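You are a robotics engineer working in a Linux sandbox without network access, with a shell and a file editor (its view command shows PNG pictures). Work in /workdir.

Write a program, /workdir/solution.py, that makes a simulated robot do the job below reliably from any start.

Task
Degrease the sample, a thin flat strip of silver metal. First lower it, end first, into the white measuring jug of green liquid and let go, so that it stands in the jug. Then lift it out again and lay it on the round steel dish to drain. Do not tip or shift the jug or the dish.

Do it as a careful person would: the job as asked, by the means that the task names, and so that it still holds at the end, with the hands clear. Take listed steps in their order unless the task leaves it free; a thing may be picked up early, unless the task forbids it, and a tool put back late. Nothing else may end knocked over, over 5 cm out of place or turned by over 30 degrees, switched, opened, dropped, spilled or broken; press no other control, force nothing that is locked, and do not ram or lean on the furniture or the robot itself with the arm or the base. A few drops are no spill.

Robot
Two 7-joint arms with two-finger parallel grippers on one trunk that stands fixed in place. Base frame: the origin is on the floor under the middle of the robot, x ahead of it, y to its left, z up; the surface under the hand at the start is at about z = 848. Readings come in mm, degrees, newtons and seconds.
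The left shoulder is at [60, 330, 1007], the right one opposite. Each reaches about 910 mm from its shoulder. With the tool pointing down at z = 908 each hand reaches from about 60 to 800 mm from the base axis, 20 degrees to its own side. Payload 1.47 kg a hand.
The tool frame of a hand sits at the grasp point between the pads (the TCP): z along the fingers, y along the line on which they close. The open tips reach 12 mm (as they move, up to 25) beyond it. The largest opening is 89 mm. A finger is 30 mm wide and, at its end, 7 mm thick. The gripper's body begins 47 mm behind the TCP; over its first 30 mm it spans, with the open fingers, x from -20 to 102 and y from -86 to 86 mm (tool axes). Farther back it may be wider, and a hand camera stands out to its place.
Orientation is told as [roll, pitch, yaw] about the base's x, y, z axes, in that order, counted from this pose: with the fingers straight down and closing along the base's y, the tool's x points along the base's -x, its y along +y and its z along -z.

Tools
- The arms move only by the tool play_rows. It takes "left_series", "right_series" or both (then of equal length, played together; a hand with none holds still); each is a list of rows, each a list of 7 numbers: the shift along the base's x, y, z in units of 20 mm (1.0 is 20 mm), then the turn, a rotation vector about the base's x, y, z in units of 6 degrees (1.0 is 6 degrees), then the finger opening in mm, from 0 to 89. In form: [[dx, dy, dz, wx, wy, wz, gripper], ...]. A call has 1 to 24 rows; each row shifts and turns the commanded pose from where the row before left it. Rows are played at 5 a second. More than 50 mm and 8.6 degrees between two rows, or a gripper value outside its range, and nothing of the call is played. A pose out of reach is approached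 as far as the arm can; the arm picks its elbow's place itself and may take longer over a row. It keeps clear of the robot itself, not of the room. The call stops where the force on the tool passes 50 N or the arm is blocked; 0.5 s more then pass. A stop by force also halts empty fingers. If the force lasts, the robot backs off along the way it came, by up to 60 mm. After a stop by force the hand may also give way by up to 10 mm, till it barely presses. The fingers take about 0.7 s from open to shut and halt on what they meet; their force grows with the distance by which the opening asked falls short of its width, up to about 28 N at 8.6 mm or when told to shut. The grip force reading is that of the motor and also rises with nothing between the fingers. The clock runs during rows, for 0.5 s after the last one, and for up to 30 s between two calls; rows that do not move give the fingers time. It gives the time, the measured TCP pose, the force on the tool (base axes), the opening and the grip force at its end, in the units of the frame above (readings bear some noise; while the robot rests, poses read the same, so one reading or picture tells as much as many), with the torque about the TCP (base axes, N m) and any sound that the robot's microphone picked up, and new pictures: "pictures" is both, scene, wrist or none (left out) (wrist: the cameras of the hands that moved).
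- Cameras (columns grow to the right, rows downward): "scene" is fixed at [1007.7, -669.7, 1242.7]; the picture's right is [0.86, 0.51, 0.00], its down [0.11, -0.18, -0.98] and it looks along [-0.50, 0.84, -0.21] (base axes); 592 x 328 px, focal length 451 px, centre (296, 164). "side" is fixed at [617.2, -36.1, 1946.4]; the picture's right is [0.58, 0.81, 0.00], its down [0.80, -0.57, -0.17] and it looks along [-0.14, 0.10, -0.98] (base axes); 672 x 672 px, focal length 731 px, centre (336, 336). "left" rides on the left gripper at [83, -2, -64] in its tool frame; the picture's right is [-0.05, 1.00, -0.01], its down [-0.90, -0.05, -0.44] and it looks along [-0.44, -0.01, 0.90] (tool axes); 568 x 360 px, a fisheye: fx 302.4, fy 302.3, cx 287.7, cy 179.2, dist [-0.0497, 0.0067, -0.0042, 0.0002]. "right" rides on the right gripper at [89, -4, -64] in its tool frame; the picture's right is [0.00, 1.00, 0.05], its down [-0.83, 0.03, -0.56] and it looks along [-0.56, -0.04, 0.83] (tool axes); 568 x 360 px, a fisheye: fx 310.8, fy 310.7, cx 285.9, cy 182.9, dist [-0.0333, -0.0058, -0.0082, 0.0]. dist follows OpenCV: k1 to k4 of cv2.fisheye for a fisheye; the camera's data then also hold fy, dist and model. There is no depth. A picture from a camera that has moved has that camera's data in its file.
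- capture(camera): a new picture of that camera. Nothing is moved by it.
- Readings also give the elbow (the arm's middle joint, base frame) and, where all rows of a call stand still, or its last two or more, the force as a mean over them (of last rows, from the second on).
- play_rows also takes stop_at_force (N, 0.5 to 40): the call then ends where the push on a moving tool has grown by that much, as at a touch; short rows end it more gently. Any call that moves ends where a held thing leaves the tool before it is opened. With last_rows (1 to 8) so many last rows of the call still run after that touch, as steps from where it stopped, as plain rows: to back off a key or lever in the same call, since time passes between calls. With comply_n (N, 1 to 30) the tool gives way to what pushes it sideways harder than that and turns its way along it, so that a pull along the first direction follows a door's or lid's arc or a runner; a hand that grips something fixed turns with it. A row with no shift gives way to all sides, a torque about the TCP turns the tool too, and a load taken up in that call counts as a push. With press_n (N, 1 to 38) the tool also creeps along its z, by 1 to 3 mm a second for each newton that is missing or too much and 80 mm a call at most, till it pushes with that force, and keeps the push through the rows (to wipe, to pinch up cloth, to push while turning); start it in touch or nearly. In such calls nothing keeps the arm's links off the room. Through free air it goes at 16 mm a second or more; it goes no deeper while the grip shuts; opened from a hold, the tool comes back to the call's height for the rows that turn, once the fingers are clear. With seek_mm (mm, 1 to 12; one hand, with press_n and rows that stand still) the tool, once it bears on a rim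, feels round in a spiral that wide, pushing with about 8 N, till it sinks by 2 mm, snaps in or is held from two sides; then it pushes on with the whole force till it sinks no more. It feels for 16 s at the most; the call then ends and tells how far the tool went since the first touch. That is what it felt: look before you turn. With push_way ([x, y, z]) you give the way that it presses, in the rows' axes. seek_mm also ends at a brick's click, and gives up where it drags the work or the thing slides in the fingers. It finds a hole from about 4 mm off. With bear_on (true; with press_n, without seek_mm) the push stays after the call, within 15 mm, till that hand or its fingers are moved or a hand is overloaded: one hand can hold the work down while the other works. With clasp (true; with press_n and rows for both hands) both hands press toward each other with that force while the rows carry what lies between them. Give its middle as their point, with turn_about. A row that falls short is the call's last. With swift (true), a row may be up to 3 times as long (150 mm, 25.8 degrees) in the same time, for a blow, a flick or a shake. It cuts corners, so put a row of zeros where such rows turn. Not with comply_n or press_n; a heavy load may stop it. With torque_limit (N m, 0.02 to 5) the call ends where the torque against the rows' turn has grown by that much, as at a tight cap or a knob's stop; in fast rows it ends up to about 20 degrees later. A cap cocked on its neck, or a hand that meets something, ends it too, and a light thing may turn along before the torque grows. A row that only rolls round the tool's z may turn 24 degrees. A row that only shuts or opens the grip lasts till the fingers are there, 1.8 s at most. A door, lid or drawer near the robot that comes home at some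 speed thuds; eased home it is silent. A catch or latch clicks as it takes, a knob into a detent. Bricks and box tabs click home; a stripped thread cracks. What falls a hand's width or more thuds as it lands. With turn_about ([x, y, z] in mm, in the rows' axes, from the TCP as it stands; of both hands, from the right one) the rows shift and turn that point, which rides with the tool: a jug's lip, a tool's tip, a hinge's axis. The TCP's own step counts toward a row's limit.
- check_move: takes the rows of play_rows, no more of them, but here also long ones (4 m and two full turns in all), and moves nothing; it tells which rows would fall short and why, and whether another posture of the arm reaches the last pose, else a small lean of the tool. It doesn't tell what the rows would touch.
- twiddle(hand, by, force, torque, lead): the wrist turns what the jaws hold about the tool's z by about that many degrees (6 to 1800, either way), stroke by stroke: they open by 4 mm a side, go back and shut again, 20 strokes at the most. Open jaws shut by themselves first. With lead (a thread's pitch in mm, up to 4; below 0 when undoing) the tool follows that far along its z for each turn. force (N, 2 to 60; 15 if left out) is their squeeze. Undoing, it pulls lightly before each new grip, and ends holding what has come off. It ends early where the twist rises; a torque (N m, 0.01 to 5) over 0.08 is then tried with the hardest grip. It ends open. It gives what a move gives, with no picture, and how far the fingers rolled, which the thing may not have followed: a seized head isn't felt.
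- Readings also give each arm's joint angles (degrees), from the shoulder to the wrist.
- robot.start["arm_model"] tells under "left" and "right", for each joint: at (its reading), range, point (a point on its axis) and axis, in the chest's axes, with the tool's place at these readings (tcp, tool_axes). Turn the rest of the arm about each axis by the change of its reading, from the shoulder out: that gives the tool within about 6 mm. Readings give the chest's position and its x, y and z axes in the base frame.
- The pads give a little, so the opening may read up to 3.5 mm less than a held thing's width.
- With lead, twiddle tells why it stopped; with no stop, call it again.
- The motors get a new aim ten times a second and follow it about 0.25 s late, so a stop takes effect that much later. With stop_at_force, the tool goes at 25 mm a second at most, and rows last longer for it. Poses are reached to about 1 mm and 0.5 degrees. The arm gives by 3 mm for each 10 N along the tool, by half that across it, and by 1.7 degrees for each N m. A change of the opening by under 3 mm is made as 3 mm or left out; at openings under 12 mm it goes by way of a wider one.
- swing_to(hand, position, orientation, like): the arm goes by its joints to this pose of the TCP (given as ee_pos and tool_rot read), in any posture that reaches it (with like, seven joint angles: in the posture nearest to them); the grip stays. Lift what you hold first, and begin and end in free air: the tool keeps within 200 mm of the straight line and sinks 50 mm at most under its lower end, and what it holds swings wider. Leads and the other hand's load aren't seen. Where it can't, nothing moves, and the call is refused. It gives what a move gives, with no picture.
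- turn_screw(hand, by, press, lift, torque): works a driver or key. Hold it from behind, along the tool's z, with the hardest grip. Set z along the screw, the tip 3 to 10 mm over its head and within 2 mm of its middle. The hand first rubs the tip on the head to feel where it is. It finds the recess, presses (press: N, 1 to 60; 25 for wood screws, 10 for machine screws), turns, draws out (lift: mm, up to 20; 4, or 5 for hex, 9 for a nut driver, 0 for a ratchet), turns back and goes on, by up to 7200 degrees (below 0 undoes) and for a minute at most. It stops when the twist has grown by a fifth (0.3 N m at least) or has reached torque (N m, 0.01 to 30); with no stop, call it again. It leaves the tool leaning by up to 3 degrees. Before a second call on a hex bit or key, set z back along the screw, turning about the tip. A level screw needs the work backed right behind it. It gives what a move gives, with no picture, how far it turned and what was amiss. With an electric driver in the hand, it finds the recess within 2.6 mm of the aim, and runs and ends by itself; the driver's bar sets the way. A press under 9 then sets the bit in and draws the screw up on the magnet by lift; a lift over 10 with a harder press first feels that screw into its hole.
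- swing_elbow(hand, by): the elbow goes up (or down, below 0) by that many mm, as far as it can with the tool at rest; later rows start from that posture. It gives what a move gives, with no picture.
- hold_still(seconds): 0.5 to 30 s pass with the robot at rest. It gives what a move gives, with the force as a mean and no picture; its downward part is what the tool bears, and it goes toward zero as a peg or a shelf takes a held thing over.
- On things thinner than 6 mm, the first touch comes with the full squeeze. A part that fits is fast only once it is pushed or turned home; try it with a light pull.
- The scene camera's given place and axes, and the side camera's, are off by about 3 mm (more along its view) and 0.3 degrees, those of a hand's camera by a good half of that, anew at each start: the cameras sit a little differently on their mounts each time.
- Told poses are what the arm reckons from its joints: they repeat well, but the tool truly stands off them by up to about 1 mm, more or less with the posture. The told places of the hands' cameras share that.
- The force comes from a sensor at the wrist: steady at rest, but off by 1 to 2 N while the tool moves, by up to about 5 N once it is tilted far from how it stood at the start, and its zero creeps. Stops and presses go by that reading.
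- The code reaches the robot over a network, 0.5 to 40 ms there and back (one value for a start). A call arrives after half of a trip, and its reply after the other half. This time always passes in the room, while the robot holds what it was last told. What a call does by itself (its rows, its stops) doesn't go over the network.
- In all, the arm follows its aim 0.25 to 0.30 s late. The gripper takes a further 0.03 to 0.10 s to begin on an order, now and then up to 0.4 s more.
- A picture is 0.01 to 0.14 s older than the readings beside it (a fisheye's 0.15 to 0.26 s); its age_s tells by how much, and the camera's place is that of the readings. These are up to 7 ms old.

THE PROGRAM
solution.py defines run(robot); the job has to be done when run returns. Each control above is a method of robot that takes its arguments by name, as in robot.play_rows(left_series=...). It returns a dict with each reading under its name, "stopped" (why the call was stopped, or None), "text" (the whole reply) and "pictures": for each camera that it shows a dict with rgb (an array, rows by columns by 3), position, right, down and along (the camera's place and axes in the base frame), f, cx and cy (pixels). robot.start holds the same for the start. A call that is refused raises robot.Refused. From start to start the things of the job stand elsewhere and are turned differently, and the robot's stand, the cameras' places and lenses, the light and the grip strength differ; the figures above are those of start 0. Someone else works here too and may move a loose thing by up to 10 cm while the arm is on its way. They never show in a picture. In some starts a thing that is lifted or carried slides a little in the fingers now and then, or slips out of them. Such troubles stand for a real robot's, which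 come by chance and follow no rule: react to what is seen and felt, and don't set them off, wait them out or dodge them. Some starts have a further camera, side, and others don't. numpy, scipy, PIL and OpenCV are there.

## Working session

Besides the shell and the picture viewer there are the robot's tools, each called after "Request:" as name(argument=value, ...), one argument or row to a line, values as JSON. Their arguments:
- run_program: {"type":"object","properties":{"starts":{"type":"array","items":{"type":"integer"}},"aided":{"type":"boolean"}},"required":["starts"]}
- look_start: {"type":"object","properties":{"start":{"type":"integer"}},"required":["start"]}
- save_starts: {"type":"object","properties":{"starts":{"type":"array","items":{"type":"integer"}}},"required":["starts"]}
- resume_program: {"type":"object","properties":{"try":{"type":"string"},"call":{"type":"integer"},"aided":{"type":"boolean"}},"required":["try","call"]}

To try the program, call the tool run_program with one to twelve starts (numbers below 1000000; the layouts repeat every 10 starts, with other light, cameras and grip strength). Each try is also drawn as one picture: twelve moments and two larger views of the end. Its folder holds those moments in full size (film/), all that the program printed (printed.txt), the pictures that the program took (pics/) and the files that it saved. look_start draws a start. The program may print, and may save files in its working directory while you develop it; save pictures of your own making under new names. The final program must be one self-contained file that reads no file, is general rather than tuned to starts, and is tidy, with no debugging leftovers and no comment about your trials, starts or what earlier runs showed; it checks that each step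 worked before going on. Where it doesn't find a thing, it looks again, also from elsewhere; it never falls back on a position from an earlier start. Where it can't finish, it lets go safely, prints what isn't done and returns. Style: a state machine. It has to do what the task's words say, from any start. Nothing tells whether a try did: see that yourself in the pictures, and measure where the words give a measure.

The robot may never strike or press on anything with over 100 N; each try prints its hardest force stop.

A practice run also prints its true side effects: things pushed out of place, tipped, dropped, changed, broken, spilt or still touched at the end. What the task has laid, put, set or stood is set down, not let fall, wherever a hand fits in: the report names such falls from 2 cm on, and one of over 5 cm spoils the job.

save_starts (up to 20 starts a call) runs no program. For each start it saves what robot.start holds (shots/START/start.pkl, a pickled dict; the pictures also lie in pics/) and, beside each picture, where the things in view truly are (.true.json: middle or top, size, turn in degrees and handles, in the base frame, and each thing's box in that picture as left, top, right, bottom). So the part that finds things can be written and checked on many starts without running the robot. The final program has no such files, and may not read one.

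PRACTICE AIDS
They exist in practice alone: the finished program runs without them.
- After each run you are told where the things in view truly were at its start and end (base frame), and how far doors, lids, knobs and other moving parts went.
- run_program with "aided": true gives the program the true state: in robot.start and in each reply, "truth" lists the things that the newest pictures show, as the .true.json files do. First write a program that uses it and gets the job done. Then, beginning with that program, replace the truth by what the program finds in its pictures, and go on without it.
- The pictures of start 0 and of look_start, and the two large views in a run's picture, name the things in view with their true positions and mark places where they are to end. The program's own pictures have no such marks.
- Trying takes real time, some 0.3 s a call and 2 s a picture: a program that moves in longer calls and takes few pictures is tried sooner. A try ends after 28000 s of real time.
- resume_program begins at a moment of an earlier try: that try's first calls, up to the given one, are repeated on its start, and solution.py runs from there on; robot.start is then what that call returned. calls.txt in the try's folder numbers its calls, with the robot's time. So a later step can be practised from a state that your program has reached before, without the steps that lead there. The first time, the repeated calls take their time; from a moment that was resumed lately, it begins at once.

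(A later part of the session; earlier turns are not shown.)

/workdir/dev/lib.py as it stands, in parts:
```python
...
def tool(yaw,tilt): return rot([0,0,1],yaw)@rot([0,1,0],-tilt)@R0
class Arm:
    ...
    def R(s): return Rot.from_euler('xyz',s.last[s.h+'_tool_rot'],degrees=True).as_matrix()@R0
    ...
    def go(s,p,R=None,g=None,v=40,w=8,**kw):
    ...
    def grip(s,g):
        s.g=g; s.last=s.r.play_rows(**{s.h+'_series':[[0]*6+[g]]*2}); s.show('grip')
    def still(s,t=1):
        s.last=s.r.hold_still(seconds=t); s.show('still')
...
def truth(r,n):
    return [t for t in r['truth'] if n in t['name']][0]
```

```bash
cd /workdir; grep . runs/006_start30/printed.txt | head -14 | cut -c1-170; cat > dev/chg.py <<'E'
import sys,re,numpy as np
for f in sys.argv[1:]:
    L=open(f).read().split('\n'); print(f,L[0]); prev=None; pl=''
    for l in L:
        if 'stop:' in l: print(l[:150]); continue
        m=re.search(r'in tool \[(.*?)\]',l)
        if not m: continue
        v=np.array(m.group(1).split(),float)
        if 'gripped' in l: prev=v; pl=l; print('   ',l[3:14],v,re.search(r' g (\S+ \S+)',l).group(1)); continue
        if 'above' in l: prev=None; continue
        if prev is not None and np.abs(v-prev).max()>2.5: 
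            print('        ',l[3:150]); prev=v if np.abs(v-prev).max()<70 else None
E
python3 dev/chg.py runs/006_*/printed.txt; grep -m3 above runs/006_start{10,50}/printed.txt | cut -c1-90
```

```text
['scene', 'right', 'left', 'side']
## above 4.9 bar [425.0, -7.0, 851.0] -1.0 0 in tool [-62.7   0.3  61.6] g 56.0 0.0 [-0.1, -0.1, -0.1] []
## above 5.8 bar [425.0, -7.0, 851.0] -1.0 0 in tool [-63.9   0.7  26. ] g 56.0 0.0 [0.2, 0.0, 0.0] []
## gripped 0 9.9 bar [425.0, -7.0, 851.0] -1.0 0 in tool [-62.4   0.4  21.2] g 40.0 27.4 [-0.4, -0.3, 0.0] []
## lifted 10.9 bar [425.0, -7.0, 866.0] -1.0 0 in tool [-63.1   0.6  20.7] g 40.0 27.9 [0.0, 0.0, -2.4] []
## still 14.4 bar [425.0, -7.0, 866.0] -1.0 0 in tool [-63.2   0.7  21.5] g 40.0 28.2 [0.0, 0.0, -2.8] []
## moved 15.9 bar [425.0, -87.0, 907.0] -1.0 0 in tool [-63.    0.6  20.9] g 40.0 27.6 [0.1, 0.1, -2.2] []
## moved 17.5 bar [425.0, -87.0, 1007.0] -1.0 0 in tool [-63.2   0.   21. ] g 40.0 28.2 [0.1, 0.1, -2.5] []
## swung 19.8 bar [440.0, -191.0, 1029.0] -100.0 0 in tool [-62.3   0.2  21.3] g 40.0 28.7 [0.1, 0.4, -2.0] []
[  55.4  -18.1  -14.3  124.7   -4.7   72.9 -135.7] [27.8, -8.2, -0.5, 112.2, -0.1, 75.7, -52.9] None
## swung 22.1 bar [425.0, -7.0, 911.0] -1.0 0 in tool [-63.1   0.2  21.2] g 40.0 27.3 [0.2, 0.0, -2.5] []
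[39.7, -2.7, 7.2, 125.9, 0.5, 57.0, -132.4] None
## down 24.8 bar [425.0, -7.0, 851.0] -1.0 0 in tool [-62.3  -0.2  21.4] g 40.0 28.1 [0.0, 0.0, -2.5] []
## above 27.6 bar [425.0, -6.0, 851.0] -1.0 0 in tool [-38.8  -0.7  77.7] g 55.6 0.2 [-0.2, 0.0, 0.2] []
runs/006_start10/printed.txt ['scene', 'right', 'left', 'side']
    gripped 0 9 [-33.4 -76.8  21.5] 0.0 23.0
         lifted 10.9 bar [394.0, -83.0, 851.0] -3.0 0 in tool [-33.7 -75.9  37.1] g 0.0 23.0 [0.0, 0.1, -0.2] []
         moved 15.9 bar [394.0, -83.0, 851.0] -3.0 0 in tool [-32.    3.   76.8] g 0.0 23.1 [0.2, -0.1, 0.0] []
    gripped 15  [-49.2   0.6  38.3] 39.9 27.7
    gripped 30  [-43.1  -0.3  55.2] 39.9 28.7
         lifted 56.4 bar [393.0, -83.0, 859.0] -3.0 6 in tool [-39.3   0.2  60.8] g 39.9 27.5 [0.1, 0.0, -1.9] []
         moved 61.4 bar [387.0, -162.0, 880.0] -3.0 24 in tool [-25.    0.6  74.8] g 39.9 27.9 [0.2, 0.5, -1.5] []
         moved 63.0 bar [358.0, -161.0, 949.0] -3.0 63 in tool [15.9 -0.  87.4] g 39.9 27.6 [0.1, 0.1, -2.5] []
         swung 67.0 bar [384.0, -84.0, 883.0] -5.0 27 in tool [-20.9  -2.5  75.4] g 39.9 28.0 [0.3, 0.2, -0.7] []
         down 69.3 bar [393.0, -82.0, 852.0] -2.0 2 in tool [-42.6   0.5  53.5] g 39.9 27.7 [-0.2, -0.2, 0.4] []
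    gripped 0 7 [-62.3   0.6  21.9] 39.9 27.8
runs/006_start20/printed.txt ['scene', 'right', 'left', 'side']
    gripped 0 1 [-131.6  -37.5   21.4] 0.0 21.1
         lifted 11.3 bar [502.0, -50.0, 851.0] -1.0 0 in tool [-131.9  -37.1   36.4] g 0.0 20.5 [0.0, 0.0, 0.1] []
         moved 16.4 bar [502.0, -50.0, 851.0] -1.0 0 in tool [-130.4   43.2   76.8] g 0.0 20.3 [0.0, -0.4, 0.3] []
    gripped 15  [-49.8  -0.3  39.4] 39.9 27.4
    gripped 30  [-44.    0.7  55.3] 39.9 27.6
         lifted 57.0 bar [502.0, -50.0, 859.0] -1.0 7 in tool [-39.8   0.4  61.2] g 39.9 27.8 [0.0, -0.2, -2.4] []
         moved 62.1 bar [496.0, -130.0, 879.0] 0.0 24 in tool [-24.9   0.7  75.5] g 39.9 27.9 [-0.3, 0.4, -2.5] []
         moved 63.7 bar [470.0, -130.0, 949.0] -1.0 59 in tool [12.1  0.8 88. ] g 39.9 28.1 [0.1, 0.3, -3.2] []
         swung 68.0 bar [494.0, -53.0, 883.0] -4.0 27 in tool [-21.6  -2.7  75.7] g 40.3 27.9 [0.0, -0.5, -1.8] []
         down 70.4 bar [501.0, -51.0, 852.0] -1.0 3 in tool [-42.6   0.3  54.1] g 39.9 28.0 [-0.1, -0.2, -0.3] []
    gripped 0 7 [-63.4   0.1  21.4] 39.9 27.7
runs/006_start30/printed.txt ['scene', 'right', 'left', 'side']
    gripped 0 9 [-62.4   0.4  21.2] 40.0 27.4
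    gripped 15  [-49.3   0.3  38.4] 40.0 28.3
    gripped 30  [-44.   -0.1  54.6] 40.0 27.6
         lifted 56.2 bar [424.0, -7.0, 859.0] -2.0 7 in tool [-40.   -0.1  60.9] g 40.0 28.3 [-0.4, 0.2, -2.5] []
         moved 61.3 bar [419.0, -86.0, 879.0] -2.0 24 in tool [-25.2   0.3  75.5] g 40.0 27.2 [-0.3, 0.5, -1.9] []
         moved 62.8 bar [395.0, -86.0, 951.0] -2.0 57 in tool [ 9.2  0.1 87.6] g 40.0 28.4 [-0.3, -0.1, -2.7] []
         swung 66.7 bar [417.0, -8.0, 882.0] -4.0 27 in tool [-22.5  -1.7  76.2] g 40.0 27.7 [-0.5, -0.5, -1.2] []
         down 69.2 bar [426.0, -6.0, 852.0] -2.0 2 in tool [-44.3   0.7  54.7] g 40.0 28.2 [-0.6, 0.0, 0.7] []
    gripped 0 7 [-63.1   0.1  21.1] 40.0 27.3
runs/006_start40/printed.txt ['scene', 'right', 'left', 'side']
    gripped 0 8 [-17.7 -42.7  27.4] 0.0 20.4
         lifted 9.7 bar [373.0, -55.0, 851.0] 0.0 0 in tool [-17.6 -42.9  42.3] g 0.0 21.2 [0.2, 0.1, 0.2] []
         moved 14.7 bar [373.0, -55.0, 851.0] 0.0 0 in tool [-17.1  37.6  81.9] g 0.0 20.8 [0.4, 0.2, 0.4] []
    gripped 15  [-49.6   0.5  38.1] 40.0 27.6
  stop: stopped in row 2 (right hand): the held thing left the tool; the commanded pose is now the measured one
         lifted 32.6 bar [373.0, -62.0, 851.0] 1.0 0 in tool [-45.6  -0.2  53. ] g 6.8 3.1 [0.4, 0.0, 0.1] []
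         moved 37.8 bar [373.0, -62.0, 851.0] 1.0 0 in tool [-37.2  80.   92.3] g 0.0 22.7 [0.1, 0.2, 0.0] []
    gripped 30  [-44.   -0.3  55.1] 40.0 28.5
         lifted 54.7 bar [372.0, -67.0, 859.0] 5.0 6 in tool [-39.7   0.2  60.3] g 40.0 27.9 [0.1, 0.3, -1.5] []
         moved 59.8 bar [366.0, -145.0, 879.0] 6.0 24 in tool [-24.6   2.1  75.1] g 40.0 28.1 [-0.1, 0.6, -0.9] []
         moved 61.3 bar [325.0, -149.0, 943.0] 7.0 73 in tool [29.2  1.3 86.1] g 40.0 27.5 [0.3, 0.0, -2.5] []
         swung 63.1 bar [303.0, -320.0, 519.0] 72.0 62 in tool [ -75.4 -146.6  555.1] g 0.0 22.2 [1.7, -0.5, -0.8] []
  stop: stopped in row 4 (right hand): the force on the tool passed its limit at 78 N (the readings are from after the stop); the commanded pose is no
  stop: stopped in row 3 (right hand): the force on the tool passed its limit at 62 N (the readings are from after the stop); the commanded pose is no
    gripped 0 7 [ 186.6 -759.1  787.4] 0.0 20.8
         lifted 77.0 bar [542.0, -758.0, 1.0] 124.0 180 in tool [ 191.6 -750.3  804. ] g 0.0 21.3 [0.2, -0.1, -0.1] []
         moved 82.1 bar [542.0, -758.0, 1.0] 124.0 180 in tool [ 213.7 -676.4  849.2] g 0.0 20.8 [0.2, 0.0, 0.2] []
runs/006_start50/printed.txt ['scene', 'right', 'left', 'side']
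    gripped 0 1 [-59.    0.1  20.8] 40.0 24.1
    gripped 15  [-50.5   0.3  38.1] 40.0 23.9
         lifted 34.3 bar [384.0, -46.0, 860.0] 0.0 7 in tool [-47.9   0.1  44.3] g 40.0 23.9 [-0.1, -0.1, -2.7] []
         moved 39.4 bar [378.0, -125.0, 880.0] 1.0 25 in tool [-37.5   1.1  61.6] g 40.0 24.0 [-0.7, 0.2, -1.7] []
         moved 40.9 bar [339.0, -125.0, 945.0] 1.0 73 in tool [ 8.8  1.2 85.2] g 40.0 23.3 [-0.2, 0.0, -3.2] []
         swung 45.1 bar [375.0, -47.0, 883.0] -2.0 27 in tool [-33.6  -0.6  62.8] g 40.0 24.5 [-0.3, -0.5, -1.3] []
         down 47.6 bar [382.0, -46.0, 851.0] 0.0 0 in tool [-47.9   0.9  37.5] g 40.0 23.6 [0.1, -0.1, 0.2] []
    gripped 30  [-44.1   1.1  53.7] 40.0 24.3
         lifted 56.5 bar [382.0, -45.0, 859.0] 0.0 7 in tool [-40.5   1.   60.6] g 40.0 23.7 [-0.4, -0.1, -2.3] []
         moved 61.5 bar [376.0, -124.0, 879.0] 1.0 24 in tool [-26.1   2.1  74.1] g 40.0 24.0 [-0.7, 0.0, -2.4] []
         moved 63.1 bar [330.0, -125.0, 943.0] -1.0 77 in tool [32.   1.2 83.5] g 40.0 24.3 [-0.4, -0.3, -3.2] []
         swung 66.9 bar [360.0, -45.0, 886.0] -1.0 30 in tool [-12.5   0.4  64.5] g 40.0 24.1 [-0.8, -0.1, -1.2] []
         down 69.5 bar [367.0, -45.0, 851.0] 0.0 0 in tool [-31.1   1.1  46.1] g 40.0 23.5 [-0.2, -0.3, -0.8] []
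    gripped 0 7 [-63.2   0.9  20.9] 40.0 23.8
runs/006_start60/printed.txt ['scene', 'right', 'left', 'side']
    gripped 0 1 [-63.    0.1  21.2] 40.0 27.9
    gripped 15  [-49.1  -0.3  38.6] 40.0 28.4
         lifted 34.5 bar [422.0, -7.0, 859.0] -1.0 6 in tool [-46.5  -0.7  44.8] g 40.0 27.6 [-0.3, 0.0, -1.7] []
         moved 39.6 bar [417.0, -86.0, 880.0] -1.0 24 in tool [-36.9   0.4  61.4] g 40.0 28.2 [-0.4, 0.1, -1.7] []
         moved 41.2 bar [384.0, -86.0, 947.0] -2.0 68 in tool [ 4.3 -0.1 85.1] g 40.0 27.7 [-0.2, 0.1, -2.7] []
         swung 45.6 bar [416.0, -7.0, 883.0] -2.0 27 in tool [-34.   -1.1  63.4] g 40.0 27.5 [0.2, -0.1, -1.1] []
         down 48.1 bar [424.0, -6.0, 851.0] -1.0 0 in tool [-49.2   0.1  38.7] g 40.0 27.4 [0.6, 0.6, -0.1] []
    gripped 30  [-42.5  -0.3  54.2] 40.0 27.4
         lifted 57.1 bar [422.0, -6.0, 859.0] -1.0 6 in tool [-39.    0.   59.9] g 40.0 27.7 [-0.3, 0.6, -1.9] []
         moved 62.1 bar [416.0, -86.0, 880.0] -1.0 24 in tool [-24.3   0.3  73.9] g 40.0 27.6 [-0.3, 0.9, -1.1] []
         moved 63.7 bar [379.0, -86.0, 945.0] -3.0 70 in tool [25.   0.3 85.3] g 40.0 28.0 [-0.4, 0.6, -2.7] []
         swung 67.8 bar [411.0, -9.0, 885.0] -4.0 29 in tool [-19.2  -3.6  71. ] g 40.3 28.0 [-0.4, 0.8, -0.9] []
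         down 70.4 bar [420.0, -5.0, 852.0] 0.0 2 in tool [-40.2   1.1  51.5] g 40.0 27.8 [-0.2, 0.6, 0.1] []
    gripped 0 7 [-63.   -0.8  21.2] 40.0 27.7
runs/006_start70/printed.txt ['scene', 'right', 'left', 'side']
    gripped 0 1 [-62.7  -0.1  21.6] 40.0 28.1
    gripped 15  [-49.   -0.1  39.1] 40.0 28.0
    gripped 30  [-43.2  -0.4  55.1] 40.0 28.2
         lifted 55.9 bar [425.0, -7.0, 859.0] -1.0 6 in tool [-39.5  -0.1  61.5] g 40.0 27.6 [0.1, -0.4, -2.0] []
         moved 60.9 bar [419.0, -86.0, 879.0] 0.0 24 in tool [-24.9   0.   76. ] g 40.0 27.6 [-0.3, 0.2, -2.0] []
         moved 62.6 bar [386.0, -86.0, 947.0] -1.0 65 in tool [20.5  0.1 87.1] g 40.0 27.5 [0.0, -0.3, -2.8] []
         swung 66.5 bar [416.0, -10.0, 882.0] -3.0 27 in tool [-20.9  -3.2  75.7] g 40.0 27.3 [-0.2, -0.7, -1.1] []
         down 68.9 bar [423.0, -7.0, 852.0] -1.0 2 in tool [-41.5  -0.6  54.1] g 40.0 27.8 [-0.1, -0.1, -0.8] []
    gripped 0 7 [-62.5   0.8  22.1] 40.0 27.7
runs/006_start80/printed.txt ['scene', 'right', 'left', 'side']
    gripped 0 1 [-63.   -0.1  22.2] 40.0 21.0
    gripped 15  [-49.7  -0.5  39.8] 40.0 20.9
         still 37.6 bar [425.0, -7.0, 859.0] -1.0 7 in tool [-47.8  -0.5  46.6] g 40.0 21.2 [0.2, -0.1, -2.6] []
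         moved 39.2 bar [419.0, -86.0, 879.0] 1.0 23 in tool [-37.3   0.8  64.4] g 40.0 21.0 [0.0, 0.2, -1.6] []
         moved 40.8 bar [375.0, -88.0, 942.0] -3.0 75 in tool [15.  -1.4 89.1] g 40.0 20.9 [0.1, -0.1, -2.7] []
         swung 42.5 bar [325.0, -76.0, 851.0] -20.0 0 in tool [101.1 -47.8 180.9] g 0.0 15.8 [0.3, -1.0, -0.7] []
    gripped 30  [-45.9   2.   55.4] 40.4 20.7
         lifted 56.2 bar [327.0, -75.0, 858.0] -18.0 6 in tool [-42.    1.9  60.6] g 40.0 20.3 [-0.1, 0.0, -2.4] []
         moved 61.3 bar [321.0, -154.0, 878.0] -19.0 23 in tool [-27.2   1.3  75.1] g 40.0 20.4 [0.1, -0.1, -2.2] []
         moved 62.9 bar [287.0, -144.0, 943.0] -21.0 68 in tool [21.3 -0.5 88.3] g 40.0 19.8 [0.0, 0.1, -2.9] []
         swung 66.2 bar [313.0, -78.0, 882.0] -20.0 27 in tool [-20.9  -1.   74.7] g 40.0 19.7 [-0.1, 0.0, -1.6] []
         down 68.7 bar [320.0, -80.0, 851.0] -20.0 0 in tool [-40.6  -0.9  54.3] g 40.0 19.1 [-0.4, -0.2, 0.1] []
    gripped 0 7 [-62.4  -0.4  22. ] 40.0 20.5
  stop: stopped in row 5 (right hand): the held thing left the tool; the commanded pose is now the measured one
         moved 82.6 bar [306.0, -139.0, 851.0] -10.0 0 in tool [-42.3  15.3  77.6] g 0.0 17.2 [0.2, 0.4, -0.1] []
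         moved 84.2 bar [306.0, -139.0, 851.0] -10.0 0 in tool [-42.2  15.4 177.4] g 0.0 16.9 [0.4, 0.1, -0.1] []
runs/006_start10/printed.txt:## above 5.1 bar [425.0, -7.0, 851.0] -1.0 0 in tool [-63.2  
runs/006_start10/printed.txt:## above 5.8 bar [405.0, -56.0, 851.0] -2.0 0 in tool [-44.  
runs/006_start10/printed.txt:## above 28.0 bar [394.0, -83.0, 851.0] -3.0 0 in tool [-39.3
runs/006_start50/printed.txt:## above 5.1 bar [388.0, -47.0, 851.0] 0.0 0 in tool [-27.1 -
runs/006_start50/printed.txt:## above 6.0 bar [384.0, -51.0, 851.0] 0.0 0 in tool [-59.3  
runs/006_start50/printed.txt:## above 28.4 bar [384.0, -47.0, 851.0] 0.0 0 in tool [-39.6 
```

```bash
cd /workdir
cat > dev/e5.py <<'E'
def U(a): return np.array([np.cos(np.radians(a)),np.sin(np.radians(a)),0])
Z=np.array([0,0,1.])
def run(robot):
    a=Arm(robot,'right'); l=Arm(robot,'left')
    Arm.show=lambda s,t='': (print('  stop:',s.last['stopped'][:150]) if s.last['stopped'] and 'as was asked' not in s.last['stopped'] else None)
    print(list(robot.start['pictures']))
    def rel(): 
        b=truth(a.last,'bar'); return ((np.array(b['centre'])-a.p)@a.R).round(1).tolist(),b['tilt']
    l.go([300,400,1250])
    a.go([400,-20,1000],tool(0,0),g=56)
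    for cover in (28,28,22,20,18,16,14,12,10):
        for k in range(3):
            b=truth(a.last,'bar'); z0=b['foot_top_z'][0]
            if z0<800: return
            yaw=(b['yaw']+90)%180-90; R=tool(yaw,0)
            corner=np.array(b['centre'])-U(yaw)*(100-cover); corner[2]=z0
            g=corner-R@[15,0,24.3]
            a.go(g+Z*(20,10,5)[k],R,g=56)
        a.go(g-Z*10,v=1.5,stop_at_force=3); a.go(a.p+2.5*Z); a.grip(0); r0=rel(); f=a.last['right_finger_force']
        p=a.p
        a.go(a.p+15*Z,v=4); r1=rel()
        a.still(5); r2=rel()
        print(cover,f,r0,r1,r2)
        a.go(p+3*Z,R); a.grip(56); a.go(a.p+20*Z)
        if r1[1]>4: break
    print('\n'*2500)
E
cat dev/lib.py dev/e5.py > solution.py
```

```text
(no output)
```

Request:
run_program(
  starts=[30,80,90,100,110,120],
  aided=true,
)

```text
start 30: the program ran to its end; ended at 148 s after 101 calls; force stops 0; side effects: none; picture: runs/007_start30/film.png
truly, at the start (base frame, mm): marked flat bar middle [425.0, -7.0, 851.0], turned -1.0 degrees; measuring jug middle [638.0, -18.0, 903.0], turned 27.0 degrees; steel parts dish middle [794.0, 87.0, 869.0], turned 111.0 degrees; sanding block middle [570.0, -299.0, 863.0], turned -78.0 degrees
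truly, at the end (base frame, mm): marked flat bar middle [425.0, -4.0, 851.0], turned -2.0 degrees; measuring jug middle [638.0, -18.0, 903.0], turned 27.0 degrees; steel parts dish middle [794.0, 87.0, 869.0], turned 111.0 degrees; sanding block middle [570.0, -299.0, 863.0], turned -78.0 degrees

start 80: the program ran to its end; ended at 132 s after 90 calls; force stops 0; side effects: none; picture: runs/007_start80/film.png
truly, at the start (base frame, mm): marked flat bar middle [425.0, -7.0, 851.0], turned -1.0 degrees; measuring jug middle [638.0, -18.0, 903.0], turned 27.0 degrees; steel parts dish middle [794.0, 87.0, 869.0], turned 111.0 degrees
truly, at the end (base frame, mm): marked flat bar middle [426.0, -8.0, 851.0], turned 0.0 degrees; measuring jug middle [638.0, -18.0, 903.0], turned 27.0 degrees; steel parts dish middle [794.0, 87.0, 869.0], turned 111.0 degrees; sanding block middle [570.0, -299.0, 863.0], turned -78.0 degrees

start 90: the program ran to its end; ended at 149 s after 101 calls; force stops 0; side effects: none; picture: runs/007_start90/film.png
truly, at the start (base frame, mm): marked flat bar middle [425.0, -7.0, 851.0], turned -1.0 degrees; measuring jug middle [638.0, -18.0, 903.0], turned 27.0 degrees; steel parts dish middle [794.0, 86.0, 869.0], turned 111.0 degrees; sanding block middle [570.0, -299.0, 863.0], turned -78.0 degrees
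truly, at the end (base frame, mm): marked flat bar middle [423.0, -7.0, 851.0], turned -1.0 degrees; measuring jug middle [638.0, -18.0, 903.0], turned 27.0 degrees; steel parts dish middle [794.0, 86.0, 869.0], turned 111.0 degrees; sanding block middle [570.0, -299.0, 863.0], turned -78.0 degrees

start 100: the program ran to its end; ended at 154 s after 101 calls; force stops 0; side effects: none; picture: runs/007_start100/film.png
truly, at the start (base frame, mm): marked flat bar middle [425.0, -7.0, 851.0], turned -1.0 degrees; measuring jug middle [638.0, -18.0, 903.0], turned 27.0 degrees; steel parts dish middle [794.0, 87.0, 869.0], turned 111.0 degrees; sanding block middle [570.0, -299.0, 863.0], turned -78.0 degrees
truly, at the end (base frame, mm): marked flat bar middle [425.0, -86.0, 851.0], turned 5.0 degrees; measuring jug middle [638.0, -18.0, 903.0], turned 27.0 degrees; steel parts dish middle [794.0, 87.0, 869.0], turned 111.0 degrees; sanding block middle [570.0, -299.0, 863.0], turned -78.0 degrees

start 110: the program ran to its end; ended at 133 s after 90 calls; force stops 0; side effects: none; picture: runs/007_start110/film.png
truly, at the start (base frame, mm): marked flat bar middle [425.0, -7.0, 851.0], turned -1.0 degrees; measuring jug middle [638.0, -18.0, 903.0], turned 27.0 degrees; steel parts dish middle [794.0, 87.0, 869.0], turned 111.0 degrees
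truly, at the end (base frame, mm): marked flat bar middle [424.0, -1.0, 851.0], turned -1.0 degrees; measuring jug middle [638.0, -18.0, 903.0], turned 27.0 degrees; steel parts dish middle [794.0, 87.0, 869.0], turned 111.0 degrees; sanding block middle [570.0, -299.0, 863.0], turned -78.0 degrees

start 120: the program ran to its end; ended at 133 s after 90 calls; force stops 0; side effects: none; picture: runs/007_start120/film.png
truly, at the start (base frame, mm): marked flat bar middle [425.0, -7.0, 851.0], turned -1.0 degrees; measuring jug middle [638.0, -18.0, 903.0], turned 27.0 degrees; steel parts dish middle [794.0, 87.0, 869.0], turned 111.0 degrees; sanding block middle [570.0, -299.0, 863.0], turned -78.0 degrees
truly, at the end (base frame, mm): marked flat bar middle [423.0, -9.0, 851.0], turned 0.0 degrees; measuring jug middle [638.0, -18.0, 903.0], turned 27.0 degrees; steel parts dish middle [794.0, 87.0, 869.0], turned 111.0 degrees; sanding block middle [570.0, -299.0, 863.0], turned -78.0 degrees
```

```bash
cd /workdir; for f in runs/007_*/printed.txt; do echo $f; grep . $f | cut -c1-120; done
```

```text
runs/007_start100/printed.txt
['scene', 'right', 'left', 'side']
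28 28.0 ([-57.3, 0.4, 21.4], 0) ([-56.9, -0.0, 21.1], 0) ([-56.8, -0.1, 21.8], 0)
28 28.1 ([-57.6, 0.2, 21.0], 0) ([-56.8, -0.1, 21.4], 0) ([-56.9, -0.1, 20.9], 0)
22 28.1 ([-63.6, 0.5, 21.5], 0) ([-63.3, 0.5, 21.7], 0) ([-63.2, 0.5, 21.6], 0)
20 27.3 ([-65.1, 0.5, 21.4], 0) ([-65.4, 0.4, 21.5], 0) ([-65.4, 0.5, 21.8], 0)
18 28.0 ([-66.8, -0.9, 22.2], 0) ([-66.5, 0.1, 22.4], 0) ([-66.5, -0.8, 22.0], 0)
16 28.3 ([-69.2, 0.1, 21.1], 0) ([-69.2, 0.3, 20.8], 0) ([-69.1, 0.4, 21.7], 0)
14 28.4 ([-70.7, 0.2, 22.0], 0) ([-70.2, 0.4, 21.4], 0) ([-70.3, 0.3, 22.3], 0)
12 27.7 ([-73.0, 0.2, 21.4], 0) ([-72.5, 0.1, 23.4], 2) ([-72.5, 0.3, 23.2], 2)
10 27.3 ([-74.5, -0.2, 21.9], 0) ([-74.3, 0.1, 28.6], 6) ([-74.2, 0.1, 28.7], 6)
runs/007_start110/printed.txt
['scene', 'right', 'left', 'side']
28 28.3 ([-57.1, 0.1, 20.8], 0) ([-56.6, 0.5, 21.0], 0) ([-56.7, 0.6, 20.7], 0)
28 27.7 ([-56.6, -0.0, 20.5], 0) ([-55.9, 0.5, 20.1], 0) ([-56.1, 0.5, 20.9], 0)
22 28.3 ([-63.1, 0.5, 20.9], 0) ([-62.9, 0.1, 20.6], 0) ([-62.1, 0.0, 20.9], 0)
20 27.7 ([-65.0, 0.6, 20.9], 0) ([-66.0, 0.6, 20.4], 0) ([-65.3, 0.5, 21.1], 0)
18 27.8 ([-66.7, -0.2, 20.4], 0) ([-67.3, 0.3, 20.7], 0) ([-67.3, 0.3, 20.5], 0)
16 27.9 ([-68.9, -0.2, 20.9], 0) ([-68.3, 0.1, 21.3], 1) ([-68.5, 0.3, 22.0], 1)
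14 27.8 ([-70.5, 0.0, 20.6], 0) ([-70.4, 0.4, 22.9], 2) ([-71.1, 0.0, 23.1], 2)
12 28.0 ([-72.9, -0.2, 20.6], 0) ([-72.9, 0.2, 28.0], 6) ([-72.9, 0.2, 28.0], 6)
runs/007_start120/printed.txt
['scene', 'right', 'left', 'side']
28 28.2 ([-57.1, -0.0, 21.8], 0) ([-56.8, -0.1, 22.2], 0) ([-56.7, -0.1, 22.0], 0)
28 28.4 ([-56.7, -0.0, 22.1], 0) ([-56.8, 0.2, 21.6], 0) ([-56.8, 0.2, 22.2], 0)
22 27.6 ([-62.7, -0.0, 22.0], 0) ([-62.4, -0.3, 22.2], 0) ([-62.4, -0.4, 22.0], 0)
20 27.4 ([-65.0, -0.5, 21.8], 0) ([-65.3, -0.3, 22.0], 0) ([-65.3, -0.4, 21.9], 0)
18 28.3 ([-66.7, -0.1, 21.5], 0) ([-66.5, -0.3, 21.6], 0) ([-67.2, -0.2, 22.0], 0)
16 27.5 ([-69.2, 0.1, 22.2], 0) ([-68.8, -0.3, 22.3], 0) ([-68.8, -0.3, 22.1], 0)
14 28.3 ([-71.4, -1.1, 22.1], 0) ([-71.0, -0.5, 23.9], 2) ([-71.0, -0.5, 24.8], 3)
12 27.8 ([-72.5, -0.9, 21.8], 0) ([-71.9, -0.4, 29.0], 6) ([-72.1, -0.8, 29.5], 7)
runs/007_start30/printed.txt
['scene', 'right', 'left', 'side']
28 27.6 ([-57.5, -0.1, 21.1], 0) ([-57.7, -0.3, 20.8], 0) ([-57.8, -0.2, 20.7], 0)
28 27.7 ([-57.0, -0.5, 21.5], 0) ([-57.1, -0.4, 21.5], 0) ([-56.9, 0.5, 21.5], 0)
22 27.9 ([-62.4, -0.1, 21.1], 0) ([-62.5, -0.1, 21.8], 0) ([-62.4, -0.1, 21.5], 0)
20 28.0 ([-65.1, -0.4, 21.1], 0) ([-64.7, 0.2, 21.3], 0) ([-64.6, 0.2, 21.1], 0)
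18 28.4 ([-66.7, 0.1, 21.1], 0) ([-66.3, 0.7, 21.4], 0) ([-66.4, -0.2, 21.1], 0)
16 27.8 ([-69.0, 0.3, 21.2], 0) ([-68.7, 0.1, 20.8], 0) ([-68.9, -0.1, 21.8], 0)
14 28.1 ([-71.3, 0.5, 21.4], 0) ([-71.3, 0.6, 21.5], 0) ([-71.2, 0.6, 21.3], 0)
12 27.5 ([-72.8, 0.2, 21.4], 0) ([-72.7, 0.2, 21.5], 0) ([-73.1, -0.0, 21.2], 0)
10 27.3 ([-74.9, 0.1, 21.9], 0) ([-74.3, 0.2, 28.7], 6) ([-74.2, 0.1, 28.8], 6)
runs/007_start80/printed.txt
['scene', 'right', 'left', 'side']
28 21.0 ([-57.2, -1.2, 22.3], 0) ([-57.6, -0.9, 22.1], 0) ([-57.5, -0.9, 22.1], 0)
28 20.7 ([-57.7, 0.2, 22.6], 0) ([-57.9, -0.0, 22.1], 0) ([-58.0, -0.1, 23.0], 0)
22 20.8 ([-63.4, 0.2, 22.6], 0) ([-63.0, -0.1, 22.9], 0) ([-63.2, 0.1, 22.4], 0)
20 21.1 ([-65.3, -0.4, 22.3], 0) ([-65.2, 0.5, 22.2], 0) ([-65.5, 0.1, 22.5], 1)
18 20.5 ([-67.4, -0.7, 22.5], 0) ([-66.7, -1.0, 22.9], 0) ([-66.8, 0.0, 23.3], 0)
16 20.9 ([-68.8, 0.1, 22.5], 0) ([-69.1, 0.2, 22.4], 0) ([-69.1, 0.2, 22.3], 0)
14 20.9 ([-71.4, 0.1, 22.5], 0) ([-71.0, -0.5, 25.2], 3) ([-71.0, -0.6, 28.0], 5)
12 21.0 ([-73.2, -1.1, 22.4], 0) ([-72.4, 0.2, 29.0], 6) ([-72.5, -0.8, 29.4], 7)
runs/007_start90/printed.txt
['scene', 'right', 'left', 'side']
28 27.8 ([-57.0, -0.7, 21.5], 0) ([-57.2, -0.9, 21.4], 0) ([-57.1, -0.7, 21.5], 0)
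28 27.8 ([-56.6, 0.2, 21.2], 0) ([-56.6, -0.6, 21.6], 0) ([-56.7, -0.5, 20.9], 0)
22 27.8 ([-62.8, -0.0, 21.3], 0) ([-62.8, 0.4, 21.4], 0) ([-62.0, 0.1, 21.2], 0)
20 28.0 ([-65.0, -0.6, 21.2], 0) ([-65.1, 0.1, 21.4], 0) ([-64.9, -0.1, 21.5], 0)
18 27.4 ([-66.9, -0.9, 21.7], 0) ([-66.3, -0.3, 21.3], 0) ([-66.1, -0.3, 21.3], 0)
16 27.2 ([-69.4, 0.4, 21.4], 0) ([-68.6, 0.6, 22.2], 1) ([-68.5, 0.6, 22.1], 1)
14 27.7 ([-70.8, -0.5, 21.8], 0) ([-71.6, -0.9, 25.3], 3) ([-71.6, -0.9, 26.0], 4)
12 28.0 ([-71.6, -0.2, 21.9], 0) ([-72.3, -0.6, 23.8], 2) ([-72.3, -0.6, 24.7], 3)
10 27.9 ([-75.6, 0.1, 21.6], 0) ([-75.2, -0.3, 29.0], 7) ([-75.0, -0.3, 29.3], 7)
```

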